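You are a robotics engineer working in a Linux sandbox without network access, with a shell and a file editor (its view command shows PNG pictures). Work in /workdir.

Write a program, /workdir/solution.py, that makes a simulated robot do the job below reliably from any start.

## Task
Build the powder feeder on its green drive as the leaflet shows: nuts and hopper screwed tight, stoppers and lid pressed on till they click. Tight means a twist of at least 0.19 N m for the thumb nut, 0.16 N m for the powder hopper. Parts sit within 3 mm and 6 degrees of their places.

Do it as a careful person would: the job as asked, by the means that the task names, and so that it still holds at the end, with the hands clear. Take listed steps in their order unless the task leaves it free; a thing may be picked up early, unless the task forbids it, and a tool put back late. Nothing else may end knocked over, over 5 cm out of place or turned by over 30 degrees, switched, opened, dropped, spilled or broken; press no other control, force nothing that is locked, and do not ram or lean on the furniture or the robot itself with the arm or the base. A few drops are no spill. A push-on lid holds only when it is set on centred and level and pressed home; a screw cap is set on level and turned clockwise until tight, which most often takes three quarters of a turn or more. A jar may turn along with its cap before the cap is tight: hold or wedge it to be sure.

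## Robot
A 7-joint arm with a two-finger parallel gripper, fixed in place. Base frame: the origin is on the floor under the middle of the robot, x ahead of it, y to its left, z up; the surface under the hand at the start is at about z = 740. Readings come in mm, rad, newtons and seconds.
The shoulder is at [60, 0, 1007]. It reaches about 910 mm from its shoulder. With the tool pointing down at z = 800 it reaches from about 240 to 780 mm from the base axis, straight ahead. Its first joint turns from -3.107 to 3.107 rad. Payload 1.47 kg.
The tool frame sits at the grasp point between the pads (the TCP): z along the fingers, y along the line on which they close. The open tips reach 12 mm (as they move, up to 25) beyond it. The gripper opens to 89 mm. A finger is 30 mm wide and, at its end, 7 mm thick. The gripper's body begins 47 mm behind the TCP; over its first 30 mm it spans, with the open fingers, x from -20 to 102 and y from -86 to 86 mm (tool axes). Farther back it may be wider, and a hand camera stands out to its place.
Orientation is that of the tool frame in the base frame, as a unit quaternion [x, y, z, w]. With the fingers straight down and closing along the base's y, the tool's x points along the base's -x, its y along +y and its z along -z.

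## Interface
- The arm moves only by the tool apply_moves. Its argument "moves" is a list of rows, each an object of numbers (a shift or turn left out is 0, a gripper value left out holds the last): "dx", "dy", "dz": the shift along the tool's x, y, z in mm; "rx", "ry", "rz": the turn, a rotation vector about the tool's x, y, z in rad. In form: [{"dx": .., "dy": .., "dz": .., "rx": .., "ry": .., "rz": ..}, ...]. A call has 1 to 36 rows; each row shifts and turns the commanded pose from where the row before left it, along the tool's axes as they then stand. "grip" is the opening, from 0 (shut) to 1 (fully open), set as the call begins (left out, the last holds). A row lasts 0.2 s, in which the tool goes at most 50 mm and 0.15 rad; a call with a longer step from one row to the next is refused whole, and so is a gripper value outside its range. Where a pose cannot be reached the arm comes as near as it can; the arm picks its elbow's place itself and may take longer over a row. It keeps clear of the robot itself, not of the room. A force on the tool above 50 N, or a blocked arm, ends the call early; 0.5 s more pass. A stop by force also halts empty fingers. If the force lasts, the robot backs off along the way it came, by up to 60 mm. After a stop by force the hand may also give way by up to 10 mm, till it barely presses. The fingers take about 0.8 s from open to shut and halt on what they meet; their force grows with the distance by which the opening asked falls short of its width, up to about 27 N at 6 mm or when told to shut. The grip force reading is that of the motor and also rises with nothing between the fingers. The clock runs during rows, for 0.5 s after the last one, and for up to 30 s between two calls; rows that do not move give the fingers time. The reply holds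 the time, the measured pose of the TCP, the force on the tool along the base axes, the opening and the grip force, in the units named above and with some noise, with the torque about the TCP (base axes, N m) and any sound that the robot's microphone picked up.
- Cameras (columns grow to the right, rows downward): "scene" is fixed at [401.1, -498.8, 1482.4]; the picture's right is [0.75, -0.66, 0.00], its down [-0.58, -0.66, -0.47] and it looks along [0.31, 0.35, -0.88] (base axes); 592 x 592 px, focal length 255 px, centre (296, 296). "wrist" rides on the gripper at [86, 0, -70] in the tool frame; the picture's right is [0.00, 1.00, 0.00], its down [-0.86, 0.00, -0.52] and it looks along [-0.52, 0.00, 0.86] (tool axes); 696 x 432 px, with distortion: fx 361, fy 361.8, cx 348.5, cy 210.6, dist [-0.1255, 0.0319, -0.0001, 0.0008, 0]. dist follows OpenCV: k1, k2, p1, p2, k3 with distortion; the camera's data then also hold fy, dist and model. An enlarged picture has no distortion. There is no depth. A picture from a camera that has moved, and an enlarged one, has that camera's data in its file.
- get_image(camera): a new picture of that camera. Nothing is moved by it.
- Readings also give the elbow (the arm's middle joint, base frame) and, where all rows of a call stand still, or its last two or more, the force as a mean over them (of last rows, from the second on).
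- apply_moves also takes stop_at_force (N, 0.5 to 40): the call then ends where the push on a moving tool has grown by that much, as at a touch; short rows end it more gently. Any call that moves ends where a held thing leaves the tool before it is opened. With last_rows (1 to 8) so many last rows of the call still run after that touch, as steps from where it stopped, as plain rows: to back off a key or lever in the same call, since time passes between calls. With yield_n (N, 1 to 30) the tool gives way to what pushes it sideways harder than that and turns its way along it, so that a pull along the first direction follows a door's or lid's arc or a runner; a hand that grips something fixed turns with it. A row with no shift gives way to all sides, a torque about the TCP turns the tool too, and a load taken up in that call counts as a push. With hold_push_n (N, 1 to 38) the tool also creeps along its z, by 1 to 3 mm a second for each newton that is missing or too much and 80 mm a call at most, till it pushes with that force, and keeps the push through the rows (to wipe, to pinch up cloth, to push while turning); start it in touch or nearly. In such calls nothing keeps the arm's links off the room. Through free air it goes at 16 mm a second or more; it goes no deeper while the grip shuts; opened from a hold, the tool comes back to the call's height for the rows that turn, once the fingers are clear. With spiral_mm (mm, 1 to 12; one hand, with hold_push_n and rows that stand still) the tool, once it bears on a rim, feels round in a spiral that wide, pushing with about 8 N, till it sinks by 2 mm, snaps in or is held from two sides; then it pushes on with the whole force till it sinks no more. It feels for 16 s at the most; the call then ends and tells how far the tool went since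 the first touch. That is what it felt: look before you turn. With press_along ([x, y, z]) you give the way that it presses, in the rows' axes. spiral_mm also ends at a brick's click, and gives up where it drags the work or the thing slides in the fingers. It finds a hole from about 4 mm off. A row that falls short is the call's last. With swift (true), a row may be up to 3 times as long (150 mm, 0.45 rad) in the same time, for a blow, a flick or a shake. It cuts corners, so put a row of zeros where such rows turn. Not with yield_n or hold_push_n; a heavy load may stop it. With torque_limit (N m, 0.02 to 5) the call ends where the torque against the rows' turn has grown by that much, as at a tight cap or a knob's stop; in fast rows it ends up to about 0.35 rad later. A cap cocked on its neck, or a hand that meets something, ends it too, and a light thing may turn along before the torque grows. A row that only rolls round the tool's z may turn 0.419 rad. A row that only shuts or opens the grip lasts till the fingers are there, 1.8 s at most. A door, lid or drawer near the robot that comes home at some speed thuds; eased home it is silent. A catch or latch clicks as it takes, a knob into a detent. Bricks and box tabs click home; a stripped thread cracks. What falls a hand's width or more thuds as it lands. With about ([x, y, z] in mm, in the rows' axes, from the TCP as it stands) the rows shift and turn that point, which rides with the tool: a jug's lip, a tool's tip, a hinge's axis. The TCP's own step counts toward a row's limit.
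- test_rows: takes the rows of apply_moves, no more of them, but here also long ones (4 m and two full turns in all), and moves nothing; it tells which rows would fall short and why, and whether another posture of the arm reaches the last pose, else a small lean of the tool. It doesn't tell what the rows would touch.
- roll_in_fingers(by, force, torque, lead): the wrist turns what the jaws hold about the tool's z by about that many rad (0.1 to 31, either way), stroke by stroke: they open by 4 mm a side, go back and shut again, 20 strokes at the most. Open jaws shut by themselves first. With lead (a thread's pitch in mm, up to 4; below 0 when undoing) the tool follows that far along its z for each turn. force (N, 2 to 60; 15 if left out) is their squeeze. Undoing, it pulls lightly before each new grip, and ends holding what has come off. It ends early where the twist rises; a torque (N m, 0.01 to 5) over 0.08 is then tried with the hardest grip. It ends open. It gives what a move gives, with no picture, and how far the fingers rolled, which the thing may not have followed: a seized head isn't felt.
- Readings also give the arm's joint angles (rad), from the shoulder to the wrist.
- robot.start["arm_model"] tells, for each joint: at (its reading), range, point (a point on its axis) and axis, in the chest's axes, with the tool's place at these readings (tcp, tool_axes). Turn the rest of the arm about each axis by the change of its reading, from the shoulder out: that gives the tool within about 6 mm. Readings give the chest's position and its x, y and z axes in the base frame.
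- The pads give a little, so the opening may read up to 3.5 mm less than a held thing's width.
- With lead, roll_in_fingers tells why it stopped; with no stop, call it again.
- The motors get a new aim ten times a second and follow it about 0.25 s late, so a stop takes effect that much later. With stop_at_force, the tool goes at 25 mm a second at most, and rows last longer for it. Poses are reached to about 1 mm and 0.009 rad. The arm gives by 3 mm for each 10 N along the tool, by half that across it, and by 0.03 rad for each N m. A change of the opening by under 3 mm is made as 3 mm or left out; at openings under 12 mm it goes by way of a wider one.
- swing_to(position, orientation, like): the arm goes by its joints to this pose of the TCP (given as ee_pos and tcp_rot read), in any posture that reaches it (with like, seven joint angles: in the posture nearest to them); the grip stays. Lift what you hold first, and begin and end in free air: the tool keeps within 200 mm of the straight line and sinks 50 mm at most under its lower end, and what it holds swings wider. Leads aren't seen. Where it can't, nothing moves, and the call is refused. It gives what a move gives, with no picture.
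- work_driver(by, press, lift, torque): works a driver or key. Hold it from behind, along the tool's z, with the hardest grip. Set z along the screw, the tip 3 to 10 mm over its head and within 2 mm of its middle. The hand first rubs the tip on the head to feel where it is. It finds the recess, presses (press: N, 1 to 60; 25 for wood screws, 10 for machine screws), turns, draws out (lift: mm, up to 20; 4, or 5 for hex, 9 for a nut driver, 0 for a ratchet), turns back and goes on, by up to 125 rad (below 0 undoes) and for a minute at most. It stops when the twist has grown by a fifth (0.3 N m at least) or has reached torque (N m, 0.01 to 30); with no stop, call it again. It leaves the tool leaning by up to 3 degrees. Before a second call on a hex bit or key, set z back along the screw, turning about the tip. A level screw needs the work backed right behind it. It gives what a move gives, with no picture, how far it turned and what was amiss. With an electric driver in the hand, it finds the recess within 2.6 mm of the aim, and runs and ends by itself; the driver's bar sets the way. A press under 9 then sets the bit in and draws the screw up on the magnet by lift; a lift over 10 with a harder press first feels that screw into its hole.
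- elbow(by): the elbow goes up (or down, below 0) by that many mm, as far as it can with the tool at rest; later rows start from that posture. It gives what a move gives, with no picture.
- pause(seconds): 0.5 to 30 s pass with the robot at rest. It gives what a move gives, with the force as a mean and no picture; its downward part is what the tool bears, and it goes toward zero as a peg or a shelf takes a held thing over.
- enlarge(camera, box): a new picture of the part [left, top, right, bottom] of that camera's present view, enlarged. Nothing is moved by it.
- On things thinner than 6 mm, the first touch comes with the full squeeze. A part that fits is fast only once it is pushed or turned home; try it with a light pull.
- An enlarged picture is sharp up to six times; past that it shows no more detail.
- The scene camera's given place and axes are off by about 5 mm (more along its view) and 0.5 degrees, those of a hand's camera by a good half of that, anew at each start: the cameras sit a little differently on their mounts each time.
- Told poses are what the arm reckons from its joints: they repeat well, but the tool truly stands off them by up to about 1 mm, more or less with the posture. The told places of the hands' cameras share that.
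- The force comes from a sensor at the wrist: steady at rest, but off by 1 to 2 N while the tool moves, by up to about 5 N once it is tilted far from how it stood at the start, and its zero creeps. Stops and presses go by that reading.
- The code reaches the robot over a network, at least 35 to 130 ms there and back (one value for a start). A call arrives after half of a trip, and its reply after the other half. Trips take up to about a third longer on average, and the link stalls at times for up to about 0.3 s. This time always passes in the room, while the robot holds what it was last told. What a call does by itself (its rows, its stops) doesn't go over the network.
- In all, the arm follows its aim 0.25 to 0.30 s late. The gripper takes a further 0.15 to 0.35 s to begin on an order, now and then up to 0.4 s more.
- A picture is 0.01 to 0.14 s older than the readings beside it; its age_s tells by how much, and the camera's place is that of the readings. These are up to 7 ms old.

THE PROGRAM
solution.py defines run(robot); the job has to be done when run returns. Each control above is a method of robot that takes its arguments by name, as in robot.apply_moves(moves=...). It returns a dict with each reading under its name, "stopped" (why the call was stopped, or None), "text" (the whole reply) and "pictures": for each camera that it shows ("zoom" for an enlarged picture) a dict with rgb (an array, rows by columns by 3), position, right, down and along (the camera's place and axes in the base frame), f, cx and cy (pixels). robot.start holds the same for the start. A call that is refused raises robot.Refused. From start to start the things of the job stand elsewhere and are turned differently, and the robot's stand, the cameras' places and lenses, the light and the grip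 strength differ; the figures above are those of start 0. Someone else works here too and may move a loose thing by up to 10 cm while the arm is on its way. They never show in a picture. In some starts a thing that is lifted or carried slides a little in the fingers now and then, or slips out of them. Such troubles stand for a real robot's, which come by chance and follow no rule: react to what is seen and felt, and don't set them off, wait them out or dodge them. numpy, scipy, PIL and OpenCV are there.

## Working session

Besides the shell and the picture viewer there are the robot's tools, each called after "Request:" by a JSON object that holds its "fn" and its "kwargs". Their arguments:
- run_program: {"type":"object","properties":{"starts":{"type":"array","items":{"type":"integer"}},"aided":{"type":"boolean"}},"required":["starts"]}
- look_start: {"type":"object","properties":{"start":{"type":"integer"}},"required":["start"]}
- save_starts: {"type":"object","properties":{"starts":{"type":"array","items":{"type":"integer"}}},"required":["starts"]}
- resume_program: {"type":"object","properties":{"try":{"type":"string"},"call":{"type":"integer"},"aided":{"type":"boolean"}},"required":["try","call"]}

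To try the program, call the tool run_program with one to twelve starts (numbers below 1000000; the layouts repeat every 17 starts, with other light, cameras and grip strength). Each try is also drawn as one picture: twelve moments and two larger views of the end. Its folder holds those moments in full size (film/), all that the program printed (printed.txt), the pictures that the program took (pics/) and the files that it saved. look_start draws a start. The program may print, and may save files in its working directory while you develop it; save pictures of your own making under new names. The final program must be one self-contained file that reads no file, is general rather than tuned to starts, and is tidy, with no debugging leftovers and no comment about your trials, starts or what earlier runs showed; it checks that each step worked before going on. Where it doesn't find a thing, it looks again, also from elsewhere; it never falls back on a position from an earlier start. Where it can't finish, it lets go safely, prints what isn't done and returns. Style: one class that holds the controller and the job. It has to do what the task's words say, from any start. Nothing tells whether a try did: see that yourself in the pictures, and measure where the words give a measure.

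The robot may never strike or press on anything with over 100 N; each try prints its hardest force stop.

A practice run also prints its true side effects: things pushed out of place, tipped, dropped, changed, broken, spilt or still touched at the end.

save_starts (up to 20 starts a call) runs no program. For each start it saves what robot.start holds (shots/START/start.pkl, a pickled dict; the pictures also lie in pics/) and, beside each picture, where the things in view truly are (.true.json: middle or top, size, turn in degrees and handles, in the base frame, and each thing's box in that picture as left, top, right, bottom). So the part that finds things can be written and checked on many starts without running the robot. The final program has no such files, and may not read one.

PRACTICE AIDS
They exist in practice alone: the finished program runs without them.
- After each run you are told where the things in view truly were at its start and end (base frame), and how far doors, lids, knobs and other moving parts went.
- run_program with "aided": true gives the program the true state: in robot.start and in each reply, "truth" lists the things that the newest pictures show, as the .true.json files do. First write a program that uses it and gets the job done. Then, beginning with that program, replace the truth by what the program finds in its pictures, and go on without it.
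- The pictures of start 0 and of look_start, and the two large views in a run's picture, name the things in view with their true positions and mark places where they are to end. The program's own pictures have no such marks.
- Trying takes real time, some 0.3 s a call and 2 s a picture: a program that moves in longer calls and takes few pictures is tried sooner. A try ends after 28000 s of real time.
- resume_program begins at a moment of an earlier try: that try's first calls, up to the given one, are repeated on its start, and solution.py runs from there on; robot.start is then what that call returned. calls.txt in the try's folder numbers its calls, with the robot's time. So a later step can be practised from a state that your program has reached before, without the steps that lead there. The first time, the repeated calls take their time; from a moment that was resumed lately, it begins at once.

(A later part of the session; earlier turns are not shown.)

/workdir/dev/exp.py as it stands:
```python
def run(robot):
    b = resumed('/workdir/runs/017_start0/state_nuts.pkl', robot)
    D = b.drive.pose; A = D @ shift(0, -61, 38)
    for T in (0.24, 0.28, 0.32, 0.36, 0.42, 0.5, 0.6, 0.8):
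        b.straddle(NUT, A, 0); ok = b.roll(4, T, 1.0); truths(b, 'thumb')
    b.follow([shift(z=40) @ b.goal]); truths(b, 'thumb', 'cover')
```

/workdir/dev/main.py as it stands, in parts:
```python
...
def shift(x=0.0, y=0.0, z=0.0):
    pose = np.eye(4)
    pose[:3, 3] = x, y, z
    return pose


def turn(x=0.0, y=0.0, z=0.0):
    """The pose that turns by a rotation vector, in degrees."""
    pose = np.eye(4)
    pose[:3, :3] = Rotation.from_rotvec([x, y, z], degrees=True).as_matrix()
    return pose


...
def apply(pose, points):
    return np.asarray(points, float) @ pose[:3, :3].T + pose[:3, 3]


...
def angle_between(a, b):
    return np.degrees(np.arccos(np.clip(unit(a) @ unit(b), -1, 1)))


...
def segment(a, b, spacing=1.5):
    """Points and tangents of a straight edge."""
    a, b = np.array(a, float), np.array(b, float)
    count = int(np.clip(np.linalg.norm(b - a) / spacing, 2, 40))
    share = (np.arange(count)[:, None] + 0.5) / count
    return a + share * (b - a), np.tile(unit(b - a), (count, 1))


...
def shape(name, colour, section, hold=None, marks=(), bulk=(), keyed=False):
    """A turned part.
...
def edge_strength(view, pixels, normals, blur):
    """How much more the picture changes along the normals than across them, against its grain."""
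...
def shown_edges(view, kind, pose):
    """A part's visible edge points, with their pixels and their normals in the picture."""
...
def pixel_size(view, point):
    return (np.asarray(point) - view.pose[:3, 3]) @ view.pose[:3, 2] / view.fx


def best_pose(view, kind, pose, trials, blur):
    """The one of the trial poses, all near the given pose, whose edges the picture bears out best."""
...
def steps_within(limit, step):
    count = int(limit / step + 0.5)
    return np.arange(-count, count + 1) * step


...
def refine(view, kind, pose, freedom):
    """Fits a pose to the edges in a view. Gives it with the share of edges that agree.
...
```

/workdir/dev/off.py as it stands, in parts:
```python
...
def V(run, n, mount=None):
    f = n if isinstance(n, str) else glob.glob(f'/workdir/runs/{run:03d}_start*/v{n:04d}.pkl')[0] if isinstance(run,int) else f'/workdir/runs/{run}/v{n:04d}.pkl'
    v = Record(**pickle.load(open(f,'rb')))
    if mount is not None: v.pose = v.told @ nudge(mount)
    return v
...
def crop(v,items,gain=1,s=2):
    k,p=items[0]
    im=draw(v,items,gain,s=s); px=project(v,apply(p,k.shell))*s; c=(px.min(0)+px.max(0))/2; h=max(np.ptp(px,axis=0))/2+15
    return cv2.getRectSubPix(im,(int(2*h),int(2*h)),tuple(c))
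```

View /workdir/pics/a.png

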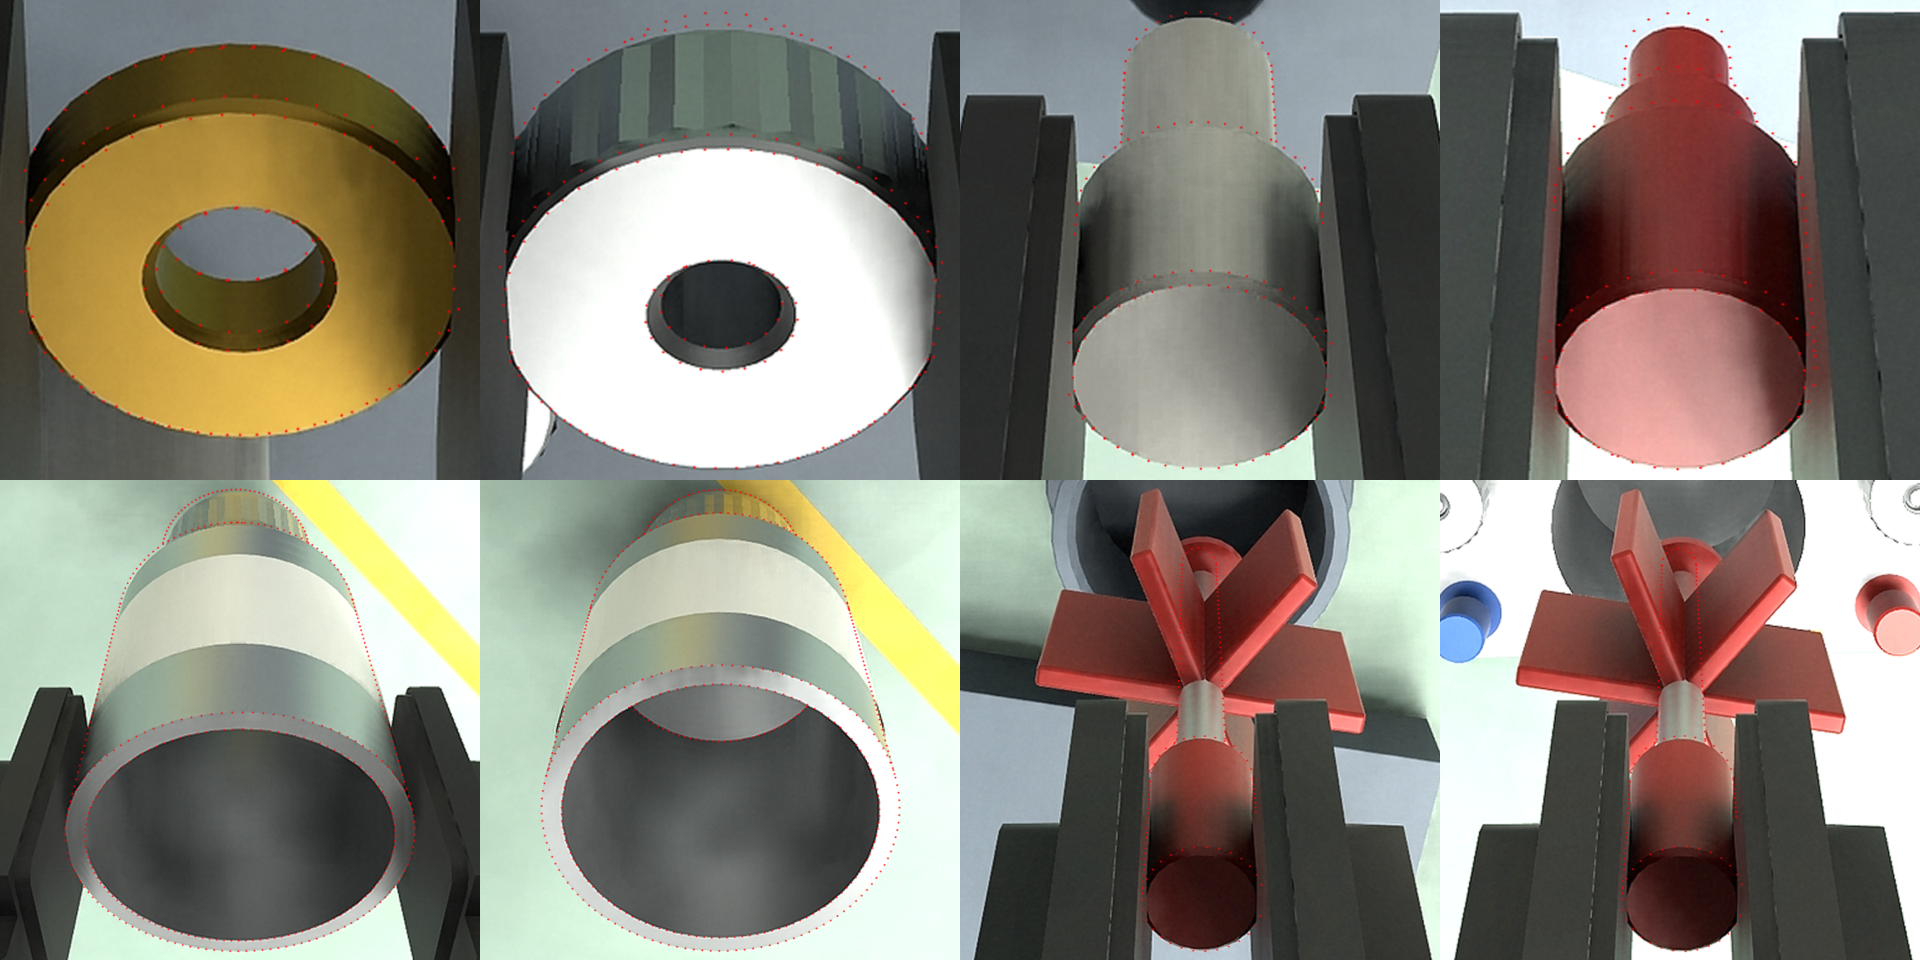

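```bash
cd /workdir && cat > dev/tune.py <<'E'
from off import *
import sys
def fins(R,t,z0,z1):
    out=[]
    for a in range(0,360,60):
        T=turn(z=a)
        for y in (-t,t):
            out.append(segment(*apply(T,[(5,y,z1),(R-.5,y,z1)]),1.5)); out.append(segment(*apply(T,[(R,y,z0+1),(R,y,z1-1)]),2.5))
    return out
M={
'thrust':(dict(R=16,c=.5,b=5.3,cb=.5),lambda p:shape('','',[(p.b,p.cb),(p.b+p.cb,0),(p.R-p.c,0),(p.R,p.c),(p.R,4-p.c),(p.R-p.c,4),(p.b+p.cb,4),(p.b,4-p.cb)]),[(14,30,(23,25,30,32,34))]),
'brass':(dict(R=9,c=.5,b=3.3,cb=.5),lambda p:shape('','',[(p.b,p.cb),(p.b+p.cb,0),(p.R-p.c,0),(p.R,p.c),(p.R,4-p.c),(p.R-p.c,4),(p.b+p.cb,4),(p.b,4-p.cb)]),[(14,122,(115,117,122,124,126)),(14,144,(137,139,146))]),
'nut':(dict(R=12.4,c=.6,zh=7.7,b=3.3,cb=.8,r2=7),lambda p:shape('','',[(p.b,0),(p.r2,0),(p.r2,p.zh),(p.R,p.zh),(p.R,17-p.c),(p.R-p.c,17),(p.b+p.cb,17),(p.b,17-p.cb)]),[(14,168,(161,163,168,170)),(17,212,(202,204,214,216))]),
'shoe':(dict(R=8.9,c=.6,zh=19.3,rs=5.8,zt=1.2),lambda p:shape('','',[(0,0),(p.rs-p.zt,0),(p.rs,p.zt),(p.rs,p.zh),(p.R,p.zh),(p.R,35-p.c),(p.R-p.c,35),(0,35)]),[(18,266,(258,260,268,270)),(18,291,(284,286,293,295))]),
'stopper':(dict(R=6.9,c=.6,zh=14.3,rc=4.5,zc=8.3,rs=3,zt=1.4),lambda p:shape('','',[(0,0),(p.rs-p.zt,0),(p.rs,p.zt),(p.rs,p.zc),(p.rc,p.zc),(p.rc,p.zh),(p.R,p.zh),(p.R,28-p.c),(p.R-p.c,28),(0,28)]),[(18,314,(307,309,316,318)),(18,345,(338,340,347,349))]),
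'hopper':(dict(R=26.8,Ri=24,z1=36,r2=19.7,z2=19,w0=47,w1=76,zi=37),lambda p:shape('','',[(15.5,0),(p.r2,0),(p.r2,p.z2),(p.R,p.z1),(p.R,p.w0),(p.R,p.w1),(p.R,96),(p.Ri,96),(p.Ri,p.zi),(8,16),(8,14),(15.5,14)]),[(18,377,(368,370,377,379))]),
'disc':(dict(R=37.3,z1=4.7,rh=9.6,z2=5.2,c=.6,H=15.4,b=5.4),lambda p:shape('','',[(p.b,0),(p.R,0),(p.R,p.z1),(p.rh,p.z2),(p.rh,p.H-p.c),(p.rh-p.c,p.H),(p.b,p.H)]),[(14,52,(45,47,52,54,56))]),
'stirrer':(dict(R=5.9,c=.6,zh=78.5,rs=3.1,F=21.8,t=1.2,z0=30,z1=58,rd=9,zd=8),lambda p:shape('','',[(0,0),(3,0),(p.rd,p.zd-1),(p.rd,p.zd),(p.rs,p.zd),(p.rs,p.zh),(p.R,p.zh),(p.R,102-p.c),(p.R-p.c,102),(0,102)],marks=fins(p.F,p.t,p.z0,p.z1)),[(19,416,(406,408,416,418,420,422))]),
}
def score(v,k,p):
    _,px,n=shown_edges(v,k,p); s=edge_strength(v,px,n,1.5); return (s/(s+3)).mean()
def lateral(v,k,p,rad):
    z=pixel_size(v,p[:3,3])/2
    tr=np.array([shift(*(v.pose[:3,0]*a+v.pose[:3,1]*b))@p for a in steps_within(rad,z) for b in steps_within(rad,z)])
    return best_pose(v,k,p,tr,1.5)[0]
for name in sys.argv[1:]:
    P,build,eps=M[name]; vs=[];ps=[]
    for r,ref,ns in eps:
        w=V(r,ref).hint[1]
        for n in ns:
            v=V(r,n); vs.append(v); ps.append(v.hint[1] if v.held else w)
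    k=build(Record(**P))
    if name=='stirrer':
        ps=[shift(z=-.3)@p for p in ps]
        ps=[best_pose(v,k,p,np.array([p@turn(z=a) for a in np.arange(0,60,.5)]),2)[0] for v,p in zip(vs,ps)]
    for step,span in ((.2,10 if name in('hopper','stirrer') else 3),(.1,3),(.05,2)):
        ps=[lateral(v,k,p,step*3) for v,p in zip(vs,ps)]
        for key in P:
            st=step*(3 if name in('hopper','stirrer') and key[0] in 'zw' else 1)
            c=[P[key]+st*i for i in range(-span,span+1) if P[key]+st*i>0.1]
            sc=[]
            for x in c:
                kk=build(Record(**{**P,key:x})); sc.append(sum(score(v,kk,p) for v,p in zip(vs,ps)))
            P[key]=c[int(np.argmax(sc))]
        k=build(Record(**P))
    print(name,{a:round(b,2) for a,b in P.items()})
    for v,p in zip(vs,ps):
        q,s=refine(v,k,p,(2,2,2,2,2,1 if name=='stirrer' else 0)); top=(0,0,k.height)
        print('   ',(apply(q,top)-apply(p,top))@v.pose[:3,:3],'tilt',round(angle_between(q[:3,2],p[:3,2]),2),round(s,2),flush=True)
    pickle.dump([crop(v,[(k,p)],1.4) for v,p in list(zip(vs,ps))[1:4:2]],open(f'/tmp/tune_{name}.pkl','wb'))
E
(dev/py dev/tune.py thrust brass nut shoe stopper > /tmp/t1.txt 2>&1 &) ; time dev/py dev/tune.py hopper disc stirrer; sleep 20; cat /tmp/t1.txt
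```

```text
hopper {'R': 26.95, 'Ri': 23.9, 'z1': 36.75, 'r2': 19.15, 'z2': 18.55, 'w0': 49.4, 'w1': 79.3, 'zi': 37.0}
    [-0.13 -0.06  0.12] tilt 0.28 0.78
    [-0.12  0.01 -0.05] tilt 0.27 0.86
    [-0.12 -0.02  0.18] tilt 0.4 0.84
    [-0.19 -0.01  0.19] tilt 0.4 0.86
disc {'R': 36.5, 'z1': 4.6, 'rh': 9.6, 'z2': 5.2, 'c': 0.6, 'H': 14.85, 'b': 5.35}
    [-0.07  0.03 -0.12] tilt 0.15 0.95
    [-0.02 -0.04  0.3 ] tilt 0.15 0.85
    [ 0.02  0.06 -0.09] tilt 0.03 0.83
    [ 0.04 -0.06 -0.05] tilt 0.14 0.84
    [ 0.08  0.01 -0.15] tilt 0.13 0.84
stirrer {'R': 5.9, 'c': 0.5, 'zh': 78.2, 'rs': 2.9, 'F': 21.95, 't': 1.55, 'z0': 34.2, 'z1': 56.65, 'rd': 6.75, 'zd': 6.5}
    [-0.08 -0.06 -0.04] tilt 0.13 0.79
    [-0.02 -0.04 -1.41] tilt 0.05 0.48
    [-0.06 -0.04  0.11] tilt 0.24 0.36
    [-0.04  0.05  0.02] tilt 0.26 0.44
    [-0.04 -0.24 -0.49] tilt 0.28 0.34
    [-0.22 -0.4  -1.15] tilt 0.51 0.41
thrust {'R': 15.95, 'c': 0.4, 'b': 5.3, 'cb': 0.5}
    [-0.11 -0.04 -0.27] tilt 0.48 0.89
    [ 0.02 -0.05 -0.29] tilt 0.2 0.83
    [ 0.02 -0.03 -0.06] tilt 0.16 0.75
    [ 0.   -0.03 -0.05] tilt 0.18 0.78
    [-0.   -0.01 -0.1 ] tilt 0.24 0.81
brass {'R': 9.0, 'c': 0.4, 'b': 3.4, 'cb': 0.45}
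    [-0.02 -0.11  0.28] tilt 0.55 0.92
    [-0.02  0.03  0.34] tilt 0.26 0.86
    [-0.02 -0.01  0.02] tilt 1.25 0.78
    [ 0.   -0.01  0.05] tilt 1.17 0.88
    [0.02 0.03 0.16] tilt 1.28 0.86
    [ 0.02  0.13 -0.53] tilt 1.21 0.9
    [-0.02 -0.06 -0.71] tilt 0.26 0.86
    [-0.02 -0.16 -0.91] tilt 0.69 0.84
nut {'R': 12.4, 'c': 0.4, 'zh': 7.45, 'b': 3.35, 'cb': 0.8, 'r2': 6.75}
    [-0.03  0.21 -0.6 ] tilt 0.12 0.95
    [-0.01 -0.01 -0.58] tilt 0.24 0.85
    [-0.01 -0.01 -0.32] tilt 0.19 0.86
    [-0.02 -0.05 -0.28] tilt 0.14 0.87
    [-0.01  0.05 -0.08] tilt 0.61 0.93
    [ 0.02 -0.01 -0.01] tilt 0.29 0.87
    [ 0.03  0.02 -0.03] tilt 0.26 0.88
    [-0.01 -0.02 -0.08] tilt 0.29 0.82
shoe {'R': 9.0, 'c': 0.6, 'zh': 19.6, 'rs': 5.9, 'zt': 1.3}
    [-0.04 -0.1   0.27] tilt 0.4 0.9
    [0.02 0.01 0.2 ] tilt 0.19 0.72
    [-0.05  0.03  0.3 ] tilt 0.16 0.76
    [-0.03  0.07  0.24] tilt 0.2 0.76
    [-0.02 -0.09  0.23] tilt 0.01 0.92
    [-0.01  0.01  0.16] tilt 0.1 0.76
    [0.07 0.15 0.67] tilt 0.27 0.79
    [-0.13  0.12  0.51] tilt 0.15 0.77
stopper {'R': 6.9, 'c': 0.5, 'zh': 14.3, 'rc': 4.5, 'zc': 8.5, 'rs': 2.9, 'zt': 2.0}
    [-0.02  0.52 -1.52] tilt 0.09 0.81
    [-0.04 -0.13 -1.  ] tilt 0.72 0.69
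    [ 0.1  -0.03 -0.06] tilt 0.07 0.57
    [-0.1   0.01  0.15] tilt 0.07 0.55
    [-0.01  0.39 -1.08] tilt 0.1 0.84
    [-0.   -0.14 -0.97] tilt 0.81 0.73
    [-0.18  0.01  0.1 ] tilt 0.16 0.59
    [-0.15 -0.01  0.02] tilt 0.18 0.61
real	0m35.013s
user	0m32.479s
sys	0m2.217s
```

```bash
cd /workdir && ls dev && wc -l dev/*.py && cat dev/mk.sh
```

```text
base.py
cal0.npy
exp.py
kin.py
last.py
lg
main.py
mk.sh
off.py
py
tune.py
vis.py
wrap.py
   91 dev/base.py
    6 dev/exp.py
   30 dev/kin.py
   11 dev/last.py
  841 dev/main.py
   27 dev/off.py
   50 dev/tune.py
   89 dev/vis.py
   74 dev/wrap.py
 1219 total
#!/bin/bash
cd /workdir; cat dev/main.py dev/wrap.py ${1:-dev/exp.py} > solution.py; python3 -m py_compile solution.py && rm -rf __pycache__
```

```bash
cd /workdir && sed -n 1,420p dev/main.py
```

```text
"""Builds the powder feeder on its green drive, in the order of the leaflet.

Lengths are in mm. A pose is a 4 x 4 matrix; a part's frame has its origin in the
middle of its underside and z up along its axis.
"""
from types import SimpleNamespace as Record

import cv2
import numpy as np
from scipy import ndimage
from scipy.optimize import least_squares
from scipy.spatial.transform import Rotation

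UP = np.array([0.0, 0.0, 1.0])
BENCH = 740.0
FULL_GAP = 88.8
FINGER_HALF_WIDTH = 15.5


# ---------------------------------------------------------------- geometry

def unit(v):
    return np.asarray(v, float) / (np.linalg.norm(v, axis=-1, keepdims=True) + 1e-12)


def shift(x=0.0, y=0.0, z=0.0):
    pose = np.eye(4)
    pose[:3, 3] = x, y, z
    return pose


def turn(x=0.0, y=0.0, z=0.0):
    """The pose that turns by a rotation vector, in degrees."""
    pose = np.eye(4)
    pose[:3, :3] = Rotation.from_rotvec([x, y, z], degrees=True).as_matrix()
    return pose


def nudge(six):
    return shift(*six[:3]) @ turn(*six[3:])


def apply(pose, points):
    return np.asarray(points, float) @ pose[:3, :3].T + pose[:3, 3]


def inverse(pose):
    return np.linalg.inv(pose)


def heading_of(v):
    return np.degrees(np.arctan2(v[1], v[0]))


def wrap(degrees):
    return (degrees + 180) % 360 - 180


def angle_between(a, b):
    return np.degrees(np.arccos(np.clip(unit(a) @ unit(b), -1, 1)))


def downward(heading, lean=0.0):
    """Fingers down with the camera toward the heading, the tips leaning that way too."""
    return turn(z=heading) @ turn(y=-lean) @ turn(x=180)


def between(a, b, share):
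    spin = Rotation.from_matrix(a[:3, :3].T @ b[:3, :3]).as_rotvec(degrees=True)
    pose = a @ turn(*(spin * share))
    pose[:3, 3] += share * (b[:3, 3] - a[:3, 3])
    return pose


def circle(x, y, radius, z, spacing=1.2):
    """Points and tangents of a level circle."""
    count = int(np.clip(2 * np.pi * radius / spacing, 16, 120))
    a = (np.arange(count) + 0.5) * 2 * np.pi / count
    c, s = np.cos(a), np.sin(a)
    return np.c_[x + radius * c, y + radius * s, np.full(count, z)], np.c_[-s, c, 0 * a]


def segment(a, b, spacing=1.5):
    """Points and tangents of a straight edge."""
    a, b = np.array(a, float), np.array(b, float)
    count = int(np.clip(np.linalg.norm(b - a) / spacing, 2, 40))
    share = (np.arange(count)[:, None] + 0.5) / count
    return a + share * (b - a), np.tile(unit(b - a), (count, 1))


def rectangle(x0, x1, y0, y1, z, spacing=1.5):
    corners = [(x0, y0, z), (x1, y0, z), (x1, y1, z), (x0, y1, z)]
    return [segment(corners[i - 1], corners[i], spacing) for i in range(4)]


# ---------------------------------------------------------------- the parts

def shape(name, colour, section, hold=None, marks=(), bulk=(), keyed=False):
    """A turned part.

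    section: the (radius, height) corners of its cross-section.
    hold: radius, lowest fingertip height and top of the band that the pads take.
    marks: further edges that show on it; bulk: further edges that stand in the way.
    keyed: its turn about its axis matters.
    """
    section = np.array(section, float)
    solid = np.zeros((int(section[:, 1].max() * 10) + 3, int(section[:, 0].max() * 10) + 3), np.uint8)
    cv2.fillPoly(solid, [np.round(section * 10).astype(np.int32) + (0, 1)], 1)
    solid = ndimage.binary_erosion(solid, np.ones((3, 3)), border_value=1)
    shell = [edge[0] for edge in bulk]
    for a, b in zip(section, np.roll(section, -1, 0)):
        for radius, z in np.linspace(a, b, int(np.linalg.norm(b - a) / 10) + 1, endpoint=False):
            shell.append(circle(0, 0, radius, z, 6)[0])
    return Record(name=name, colour=colour, section=section, solid=solid, hold=hold, keyed=keyed,
                  edges=[circle(0, 0, r, z) for r, z in section if r > 0] + list(marks),
                  shell=np.vstack(shell), radius=section[:, 0].max(), height=section[:, 1].max())


def washer_section(bore, radius):
    return [(bore, .5), (bore + .5, 0), (radius - .5, 0), (radius, .5),
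            (radius, 3.5), (radius - .5, 4), (bore + .5, 4), (bore, 3.5)]


DRIVE_HEIGHT = 40.0
PLATTER_TOP = 3.5
STUD_Y, STUD_TOP = 61.0, 53.5
COVER_THICKNESS = 8.0
NECK_X = 16.0
SHOE_HOLES = {'white': (-42, 17), 'black': (-42, -17)}
STOPPER_HOLES = {'blue': (-53, 58), 'red': (-53, -58)}
STUD_HOLES = [(-NECK_X, STUD_Y), (-NECK_X, -STUD_Y)]

DRIVE = shape(
    'drive', 'green',
    [(0, 0), (41, 0), (41, 1.3), (39.5, 3.5), (5, 3.5), (5, 21.6), (3.8, 23.1), (0, 23.1)],
    marks=[circle(0, y, r, z, .4) for y in (STUD_Y, -STUD_Y) for r, z in ((2, STUD_TOP), (3, 52))],
    bulk=rectangle(-56, 56, -81, 81, 0, 6)
    + [segment((0, y, 0), (0, y, STUD_TOP + 3), 4) for y in (STUD_Y, -STUD_Y)], keyed=True)
THRUST_WASHER = shape('white thrust washer', 'white', washer_section(5.3, 16), hold=(16, -.5, 4))
BRASS_WASHER = shape('brass washer', 'brass', washer_section(3.3, 9), hold=(9, -.5, 4))
DISC = shape(
    'metering disc', 'brass',
    [(5.4, 0), (37.3, 0), (37.3, 4.7), (9.6, 5.2), (9.6, 14.8), (9, 15.4), (5.4, 15.4)],
    hold=(9.6, 6.8, 15.4))
RING = shape(
    'chamber ring', 'blue',
    [(41.6, .5), (49, .5), (49, 25.6), (42.5, 26), (41.7, 24.6)], hold=(3.7, 15, 26))
COVER = shape(
    'chamber cover', 'metal',
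    [(8, 8), (15, 8), (15, 23), (14.1, 24), (8.8, 24), (8, 23.1)], hold=(15, 10, 24),
    marks=rectangle(-67, 35, -76, 76, 8)
    + [circle(*at, r, 8, .6) for at in STUD_HOLES for r in (3.5,)]
    + [circle(*at, r, 8) for at in SHOE_HOLES.values() for r in (6.5, 12)]
    + [circle(*at, r, 8) for at in STOPPER_HOLES.values() for r in (3.5, 9)],
    bulk=rectangle(-67, 35, -76, 76, 8, 6) + rectangle(-67, 35, -76, 76, 0, 6), keyed=True)
NUT = shape(
    'thumb nut', 'metal',
    [(3.4, 0), (8, 0), (8, 7), (12.5, 7), (12.5, 16.4), (12, 17), (4.2, 17), (3.4, 16)],
    hold=(12.5, 8, 17))
SHOE_SECTION = [(0, 0), (5, 0), (6, 1), (6, 19), (9, 19), (9, 34.3), (8.4, 35), (0, 35)]
SHOES = {colour: shape(f'{colour} shoe', colour, SHOE_SECTION, hold=(9, 24, 35))
         for colour in ('black', 'white')}
STOPPER_SECTION = [(0, 0), (2.3, 0), (3.2, 1), (3.2, 8), (4.6, 8), (4.6, 14), (7, 14),
                   (7, 27.3), (6.4, 28), (0, 28)]
STOPPERS = {colour: shape(f'{colour} stopper', colour, STOPPER_SECTION, hold=(7, 16, 28))
            for colour in ('red', 'blue')}
HOPPER = shape(
    'powder hopper', 'metal',
    [(15.5, 0), (20, 0), (20, 20), (27, 35), (27, 96), (24, 96), (24, 37), (15.5, 20)],
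    hold=(27, 74, 96))
STIRRER = shape(
    'stirrer', 'red',
    [(0, 0), (3, 0), (3, 78), (6, 78), (6, 101.5), (0, 101.5)], hold=(6, 86, 101.5),
    bulk=[circle(0, 0, 22, z, 6) for z in (30, 45, 58)])
LID = shape(
    'hopper lid', 'black',
    [(0, 1), (29.8, 1), (29.8, 13.2), (28.8, 14.2), (12, 14.2), (12, 33), (11, 34), (0, 34)],
    hold=(12, 18, 34))


def outline(kind, eye):
    """The edges of a part that show from the eye, as points and tangents in its frame."""
    edges = list(kind.edges)
    toward, away = np.arctan2(eye[1], eye[0]), np.hypot(eye[0], eye[1])
    for (r0, z0), (r1, z1) in zip(kind.section, np.roll(kind.section, -1, 0)):
        if z1 - z0 > 3:
            grazing = (r0 + (eye[2] - z0) * (r1 - r0) / (z1 - z0)) / max(away, 1e-6)
            for a in toward + np.arccos(grazing) * np.array([1, -1]) if abs(grazing) < 1 else ():
                c, s = np.cos(a), np.sin(a)
                edges.append(segment((r0 * c, r0 * s, z0), (r1 * c, r1 * s, z1), 1.0))
    points, tangents = (np.vstack(column) for column in zip(*edges))
    steps = np.r_[0.2:2:0.2, 2:110:1.0]
    rays = points[:, None] + unit(eye - points)[:, None] * steps[:, None]
    rows = np.clip(np.round(rays[..., 2] * 10) + 1, 0, kind.solid.shape[0] - 1).astype(int)
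    columns = np.minimum(np.hypot(rays[..., 0], rays[..., 1]) * 10 + .5, kind.solid.shape[1] - 1)
    shown = ~kind.solid[rows, columns.astype(int)].any(1)
    return points[shown], tangents[shown]


# ---------------------------------------------------------------- the hand

def tip_reach(gap):
    """How far the fingertips stand beyond the TCP."""
    return np.interp(gap, [0, 8, 26, 36, 53, 74, 88.8], [23.9, 24.4, 24.5, 23.8, 21.8, 17, 11.9])


def hand_boxes(gap):
    """The fingers and the gripper's body as boxes (low corner, high corner) in the tool frame."""
    g, tip = gap / 2, tip_reach(gap)
    finger = np.array([
        [(-16, g, tip - 42), (16, g + 8, tip + .3)],
        [(-10, g, tip - 42), (10, g + 14, tip - 9)],
        [(-15, g - 2, tip - 70), (15, g + 22, tip - 38)],
        [(-9, g + 10, tip - 95), (9, 57 + .35 * gap, tip - 52)]])
    other = np.sort(finger * (1, -1, 1), axis=1)
    body = np.array([
        [(-26, -53, -150), (26, 53, -47)], [(-38, -50, -285), (38, 50, -95)],
        [(-58, -16, -122), (-30, 16, -84)], [(35, -6, -132), (80, 6, -88)],
        [(74, -15, -103), (111, 15, -65)]])
    return np.concatenate([finger, other, body])


def behind_fingers(view, points):
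    """Which points the fingers hide from the hand camera."""
    to_tool = inverse(view.tool)
    eye = apply(to_tool, view.pose[:3, 3])
    rays = (apply(to_tool, points) - eye)[..., None, None, :]
    share = (hand_boxes(view.gap)[:8] - eye) / np.where(np.abs(rays) < 1e-6, 1e-6, rays)
    enter, leave = share.min(-2).max(-1), share.max(-2).min(-1)
    return ((enter < leave) & (enter < 1) & (leave > 0)).any(-1)


# ---------------------------------------------------------------- pictures

def camera_pose(picture):
    pose = shift(*picture['position'])
    axes = np.array([picture['right'], picture['down'], picture['along']], float).T
    pose[:3, :3] = Rotation.from_matrix(axes).as_matrix()
    return pose


def project(view, points):
    local = (np.asarray(points, float) - view.pose[:3, 3]) @ view.pose[:3, :3]
    depth = np.maximum(local[..., 2], 1)
    x, y = local[..., 0] / depth, local[..., 1] / depth
    if view.dist is not None:
        k1, k2, p1, p2 = view.dist[:4]
        r2 = x * x + y * y
        gain = 1 + k1 * r2 + k2 * r2 * r2
        x, y = (x * gain + 2 * p1 * x * y + p2 * (r2 + 2 * x * x),
                y * gain + p1 * (r2 + 2 * y * y) + 2 * p2 * x * y)
    return np.stack([view.cx + view.fx * x, view.cy + view.fy * y], -1)


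def in_picture(view, pixels, margin=0):
    size = np.array(view.rgb.shape[1::-1])
    return ((pixels >= margin) & (pixels <= size - 1 - margin)).all(-1)


def sample(image, pixels):
    flat = pixels.reshape(-1, 2).astype(np.float32)
    padded = np.vstack([flat, np.zeros((-len(flat) % 1024, 2), np.float32)]).reshape(-1, 1024, 2)
    values = cv2.remap(image, padded, None, cv2.INTER_LINEAR, borderValue=0)
    return values.reshape(-1, *image.shape[2:])[:len(flat)].reshape(pixels.shape[:-1] + image.shape[2:])


def edge_strength(view, pixels, normals, blur):
    """How much more the picture changes along the normals than across them, against its grain."""
    if blur not in view.slopes:
        image = np.sqrt(view.rgb.astype(np.float32) + 6)
        slopes = [ndimage.gaussian_filter(image, (blur, blur, 0), order=order)
                  for order in ((0, 1, 0), (1, 0, 0))]
        grain = 2.5 * np.median(np.abs(slopes[0][::3, ::3])) + 0.03 / blur
        view.slopes[blur] = np.concatenate(slopes, -1) / grain
    slopes = view.slopes[blur]
    gx, gy = sample(slopes[..., :3].copy(), pixels), sample(slopes[..., 3:].copy(), pixels)
    nx, ny = normals[..., :1], normals[..., 1:]
    along = np.sqrt(((gx * nx + gy * ny) ** 2).mean(-1))
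    across = np.sqrt(((gx * ny - gy * nx) ** 2).mean(-1))
    return np.maximum(along - across, 0)


def shown_edges(view, kind, pose):
    """A part's visible edge points, with their pixels and their normals in the picture."""
    points, tangents = outline(kind, apply(inverse(pose), view.pose[:3, 3]))
    pixels = project(view, apply(pose, points))
    along = unit(project(view, apply(pose, points + 0.1 * tangents)) - pixels)
    keep = in_picture(view, pixels, 4) & ~behind_fingers(view, apply(pose, points))
    return points[keep], pixels[keep], along[keep][:, ::-1] * (1, -1)


def pixel_size(view, point):
    return (np.asarray(point) - view.pose[:3, 3]) @ view.pose[:3, 2] / view.fx


def best_pose(view, kind, pose, trials, blur):
    """The one of the trial poses, all near the given pose, whose edges the picture bears out best."""
    points, _, normals = shown_edges(view, kind, pose)
    if len(points) < 20:
        return pose, 0.0
    stride = len(points) // 250 + 1
    points, normals = points[::stride], normals[::stride]
    scores = []
    for batch in np.array_split(trials, len(trials) // 1500 + 1):
        world = points @ batch[:, :3, :3].transpose(0, 2, 1) + batch[:, None, :3, 3]
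        strength = edge_strength(view, project(view, world), normals, blur)
        scores.append((strength / (strength + 3)).mean(1))
    scores = np.concatenate(scores)
    return trials[scores.argmax()], scores.max()


def slide_search(view, kind, pose, radius, depth=0.0, spin=0.0):
    """Searches level shifts, shifts along the line of sight and turns, coarse to fine."""
    size = pixel_size(view, pose[:3, 3])
    step = max(radius / 16, size)
    lever = max(np.abs(kind.shell[:, :2]).max(), 1)
    while True:
        sight = unit(pose[:3, 3] - view.pose[:3, 3])
        distance = np.linalg.norm(pose[:3, 3] - view.pose[:3, 3])
        depth_step, spin_step = step * distance / lever / 1.5, np.degrees(step / lever)
        level = steps_within(radius, step)
        offsets = np.array([(x, y, 0) for x in level for y in level])
        offsets = (offsets + steps_within(depth, depth_step)[:, None, None] * sight).reshape(-1, 3)
        trials = []
        for angle in steps_within(spin, spin_step):
            batch = np.tile(pose @ turn(z=angle), (len(offsets), 1, 1))
            batch[:, :3, 3] += offsets
            trials.append(batch)
        pose, score = best_pose(view, kind, pose, np.concatenate(trials), blur_for(step / size))
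        if step <= size * 1.01:
            return pose, score
        radius, depth, spin = 2 * step, min(depth, 1.5 * depth_step), min(spin, 1.5 * spin_step)
        step = max(step / 2.5, size)


def steps_within(limit, step):
    count = int(limit / step + 0.5)
    return np.arange(-count, count + 1) * step


def blur_for(pixels):
    return float(np.clip(2 ** np.round(np.log2(pixels * 0.75)), 1, 8))


def match_edges(view, kind, pose, reach):
    """Pairs each visible edge point with the nearest edge in the picture."""
    points, pixels, normals = shown_edges(view, kind, pose)
    if len(points) < 20:
        return Record(view=view, points=points[:0], pixels=pixels[:0], normals=normals[:0], count=20)
    offsets = np.arange(-reach, reach + 0.01, 0.25)
    strength = edge_strength(view, pixels[:, None] + offsets[:, None] * normals[:, None],
                             normals[:, None], 1.0)
    inner = strength[:, 1:-1]
    peaks = (inner >= strength[:, :-2]) & (inner > strength[:, 2:]) & (inner > 1.5)
    worth = np.where(peaks, np.sqrt(inner) / (1 + (2 * offsets[1:-1] / reach) ** 2), 0)
    found = peaks.any(1)
    pixels = pixels + offsets[1:-1][worth.argmax(1), None] * normals
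    return Record(view=view, points=points[found], pixels=pixels[found], normals=normals[found],
                  count=len(points))


def misfit(match, pose):
    return ((project(match.view, apply(pose, match.points)) - match.pixels) * match.normals).sum(1)


def refine(view, kind, pose, freedom):
    """Fits a pose to the edges in a view. Gives it with the share of edges that agree.

    freedom: how far the pose may be expected to be off, in mm along and degrees about the part's axes.
    """
    start, amount, freedom = pose, np.zeros(6), np.array(freedom, float)
    for reach in (3.0, 2.0, 1.5):
        match = match_edges(view, kind, pose, reach)
        if len(match.points) < 12:
            return start, 0.0
        amount = least_squares(lambda a: np.r_[misfit(match, start @ nudge(a * freedom)), a],
                               amount, loss='soft_l1', f_scale=0.5).x
        pose = start @ nudge(amount * freedom)
    return pose, (np.abs(misfit(match, pose)) < 1).sum() / match.count


def meeting_point(eyes, points, trust=0.2):
    """The point nearest to the lines of sight from the eyes through the points, and its distance from them."""
    across = [np.eye(3) - np.outer(ray, ray) for ray in unit(np.array(points) - eyes)]
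    rows = np.vstack(across + [trust * np.eye(3)])
    wanted = np.concatenate([a @ eye for a, eye in zip(across, eyes)] + [trust * np.mean(points, axis=0)])
    point = np.linalg.lstsq(rows, wanted, rcond=None)[0]
    return point, np.linalg.norm(rows @ point - wanted)


# ---------------------------------------------------------------- controller and job

class FeederBuilder:
    """Drives the arm and builds the feeder."""

    def __init__(self, robot):
        self.robot = robot
        self.state = robot.start
        self.goal = self.tool()
        self.mount = np.zeros(6)
        self.lens = robot.start['pictures']['wrist']
        self.things = []
        self.held = None
        self.grip = None
        self.drive = None
        model = robot.start['arm_model']
        joints = np.array(model['point'], float)
        to_wrist = np.array(model['tool_axes']) @ (joints[4] - model['tcp'])
        self.shoulder = joints[1] + robot.start['chest position']
        self.wrist_back, self.wrist_aside = -to_wrist[2], np.hypot(*to_wrist[:2])
        self.stretch = np.linalg.norm(joints[3] - joints[1]) + np.linalg.norm(joints[4] - joints[3])
        self.camera = inverse(self.tool()) @ camera_pose(self.lens)

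    # ------------------------------------------------------------ moving

    def tool(self):
        pose = shift(*self.state['ee_pos'])
        pose[:3, :3] = Rotation.from_quat(self.state['tcp_rot']).as_matrix()
        return pose
```

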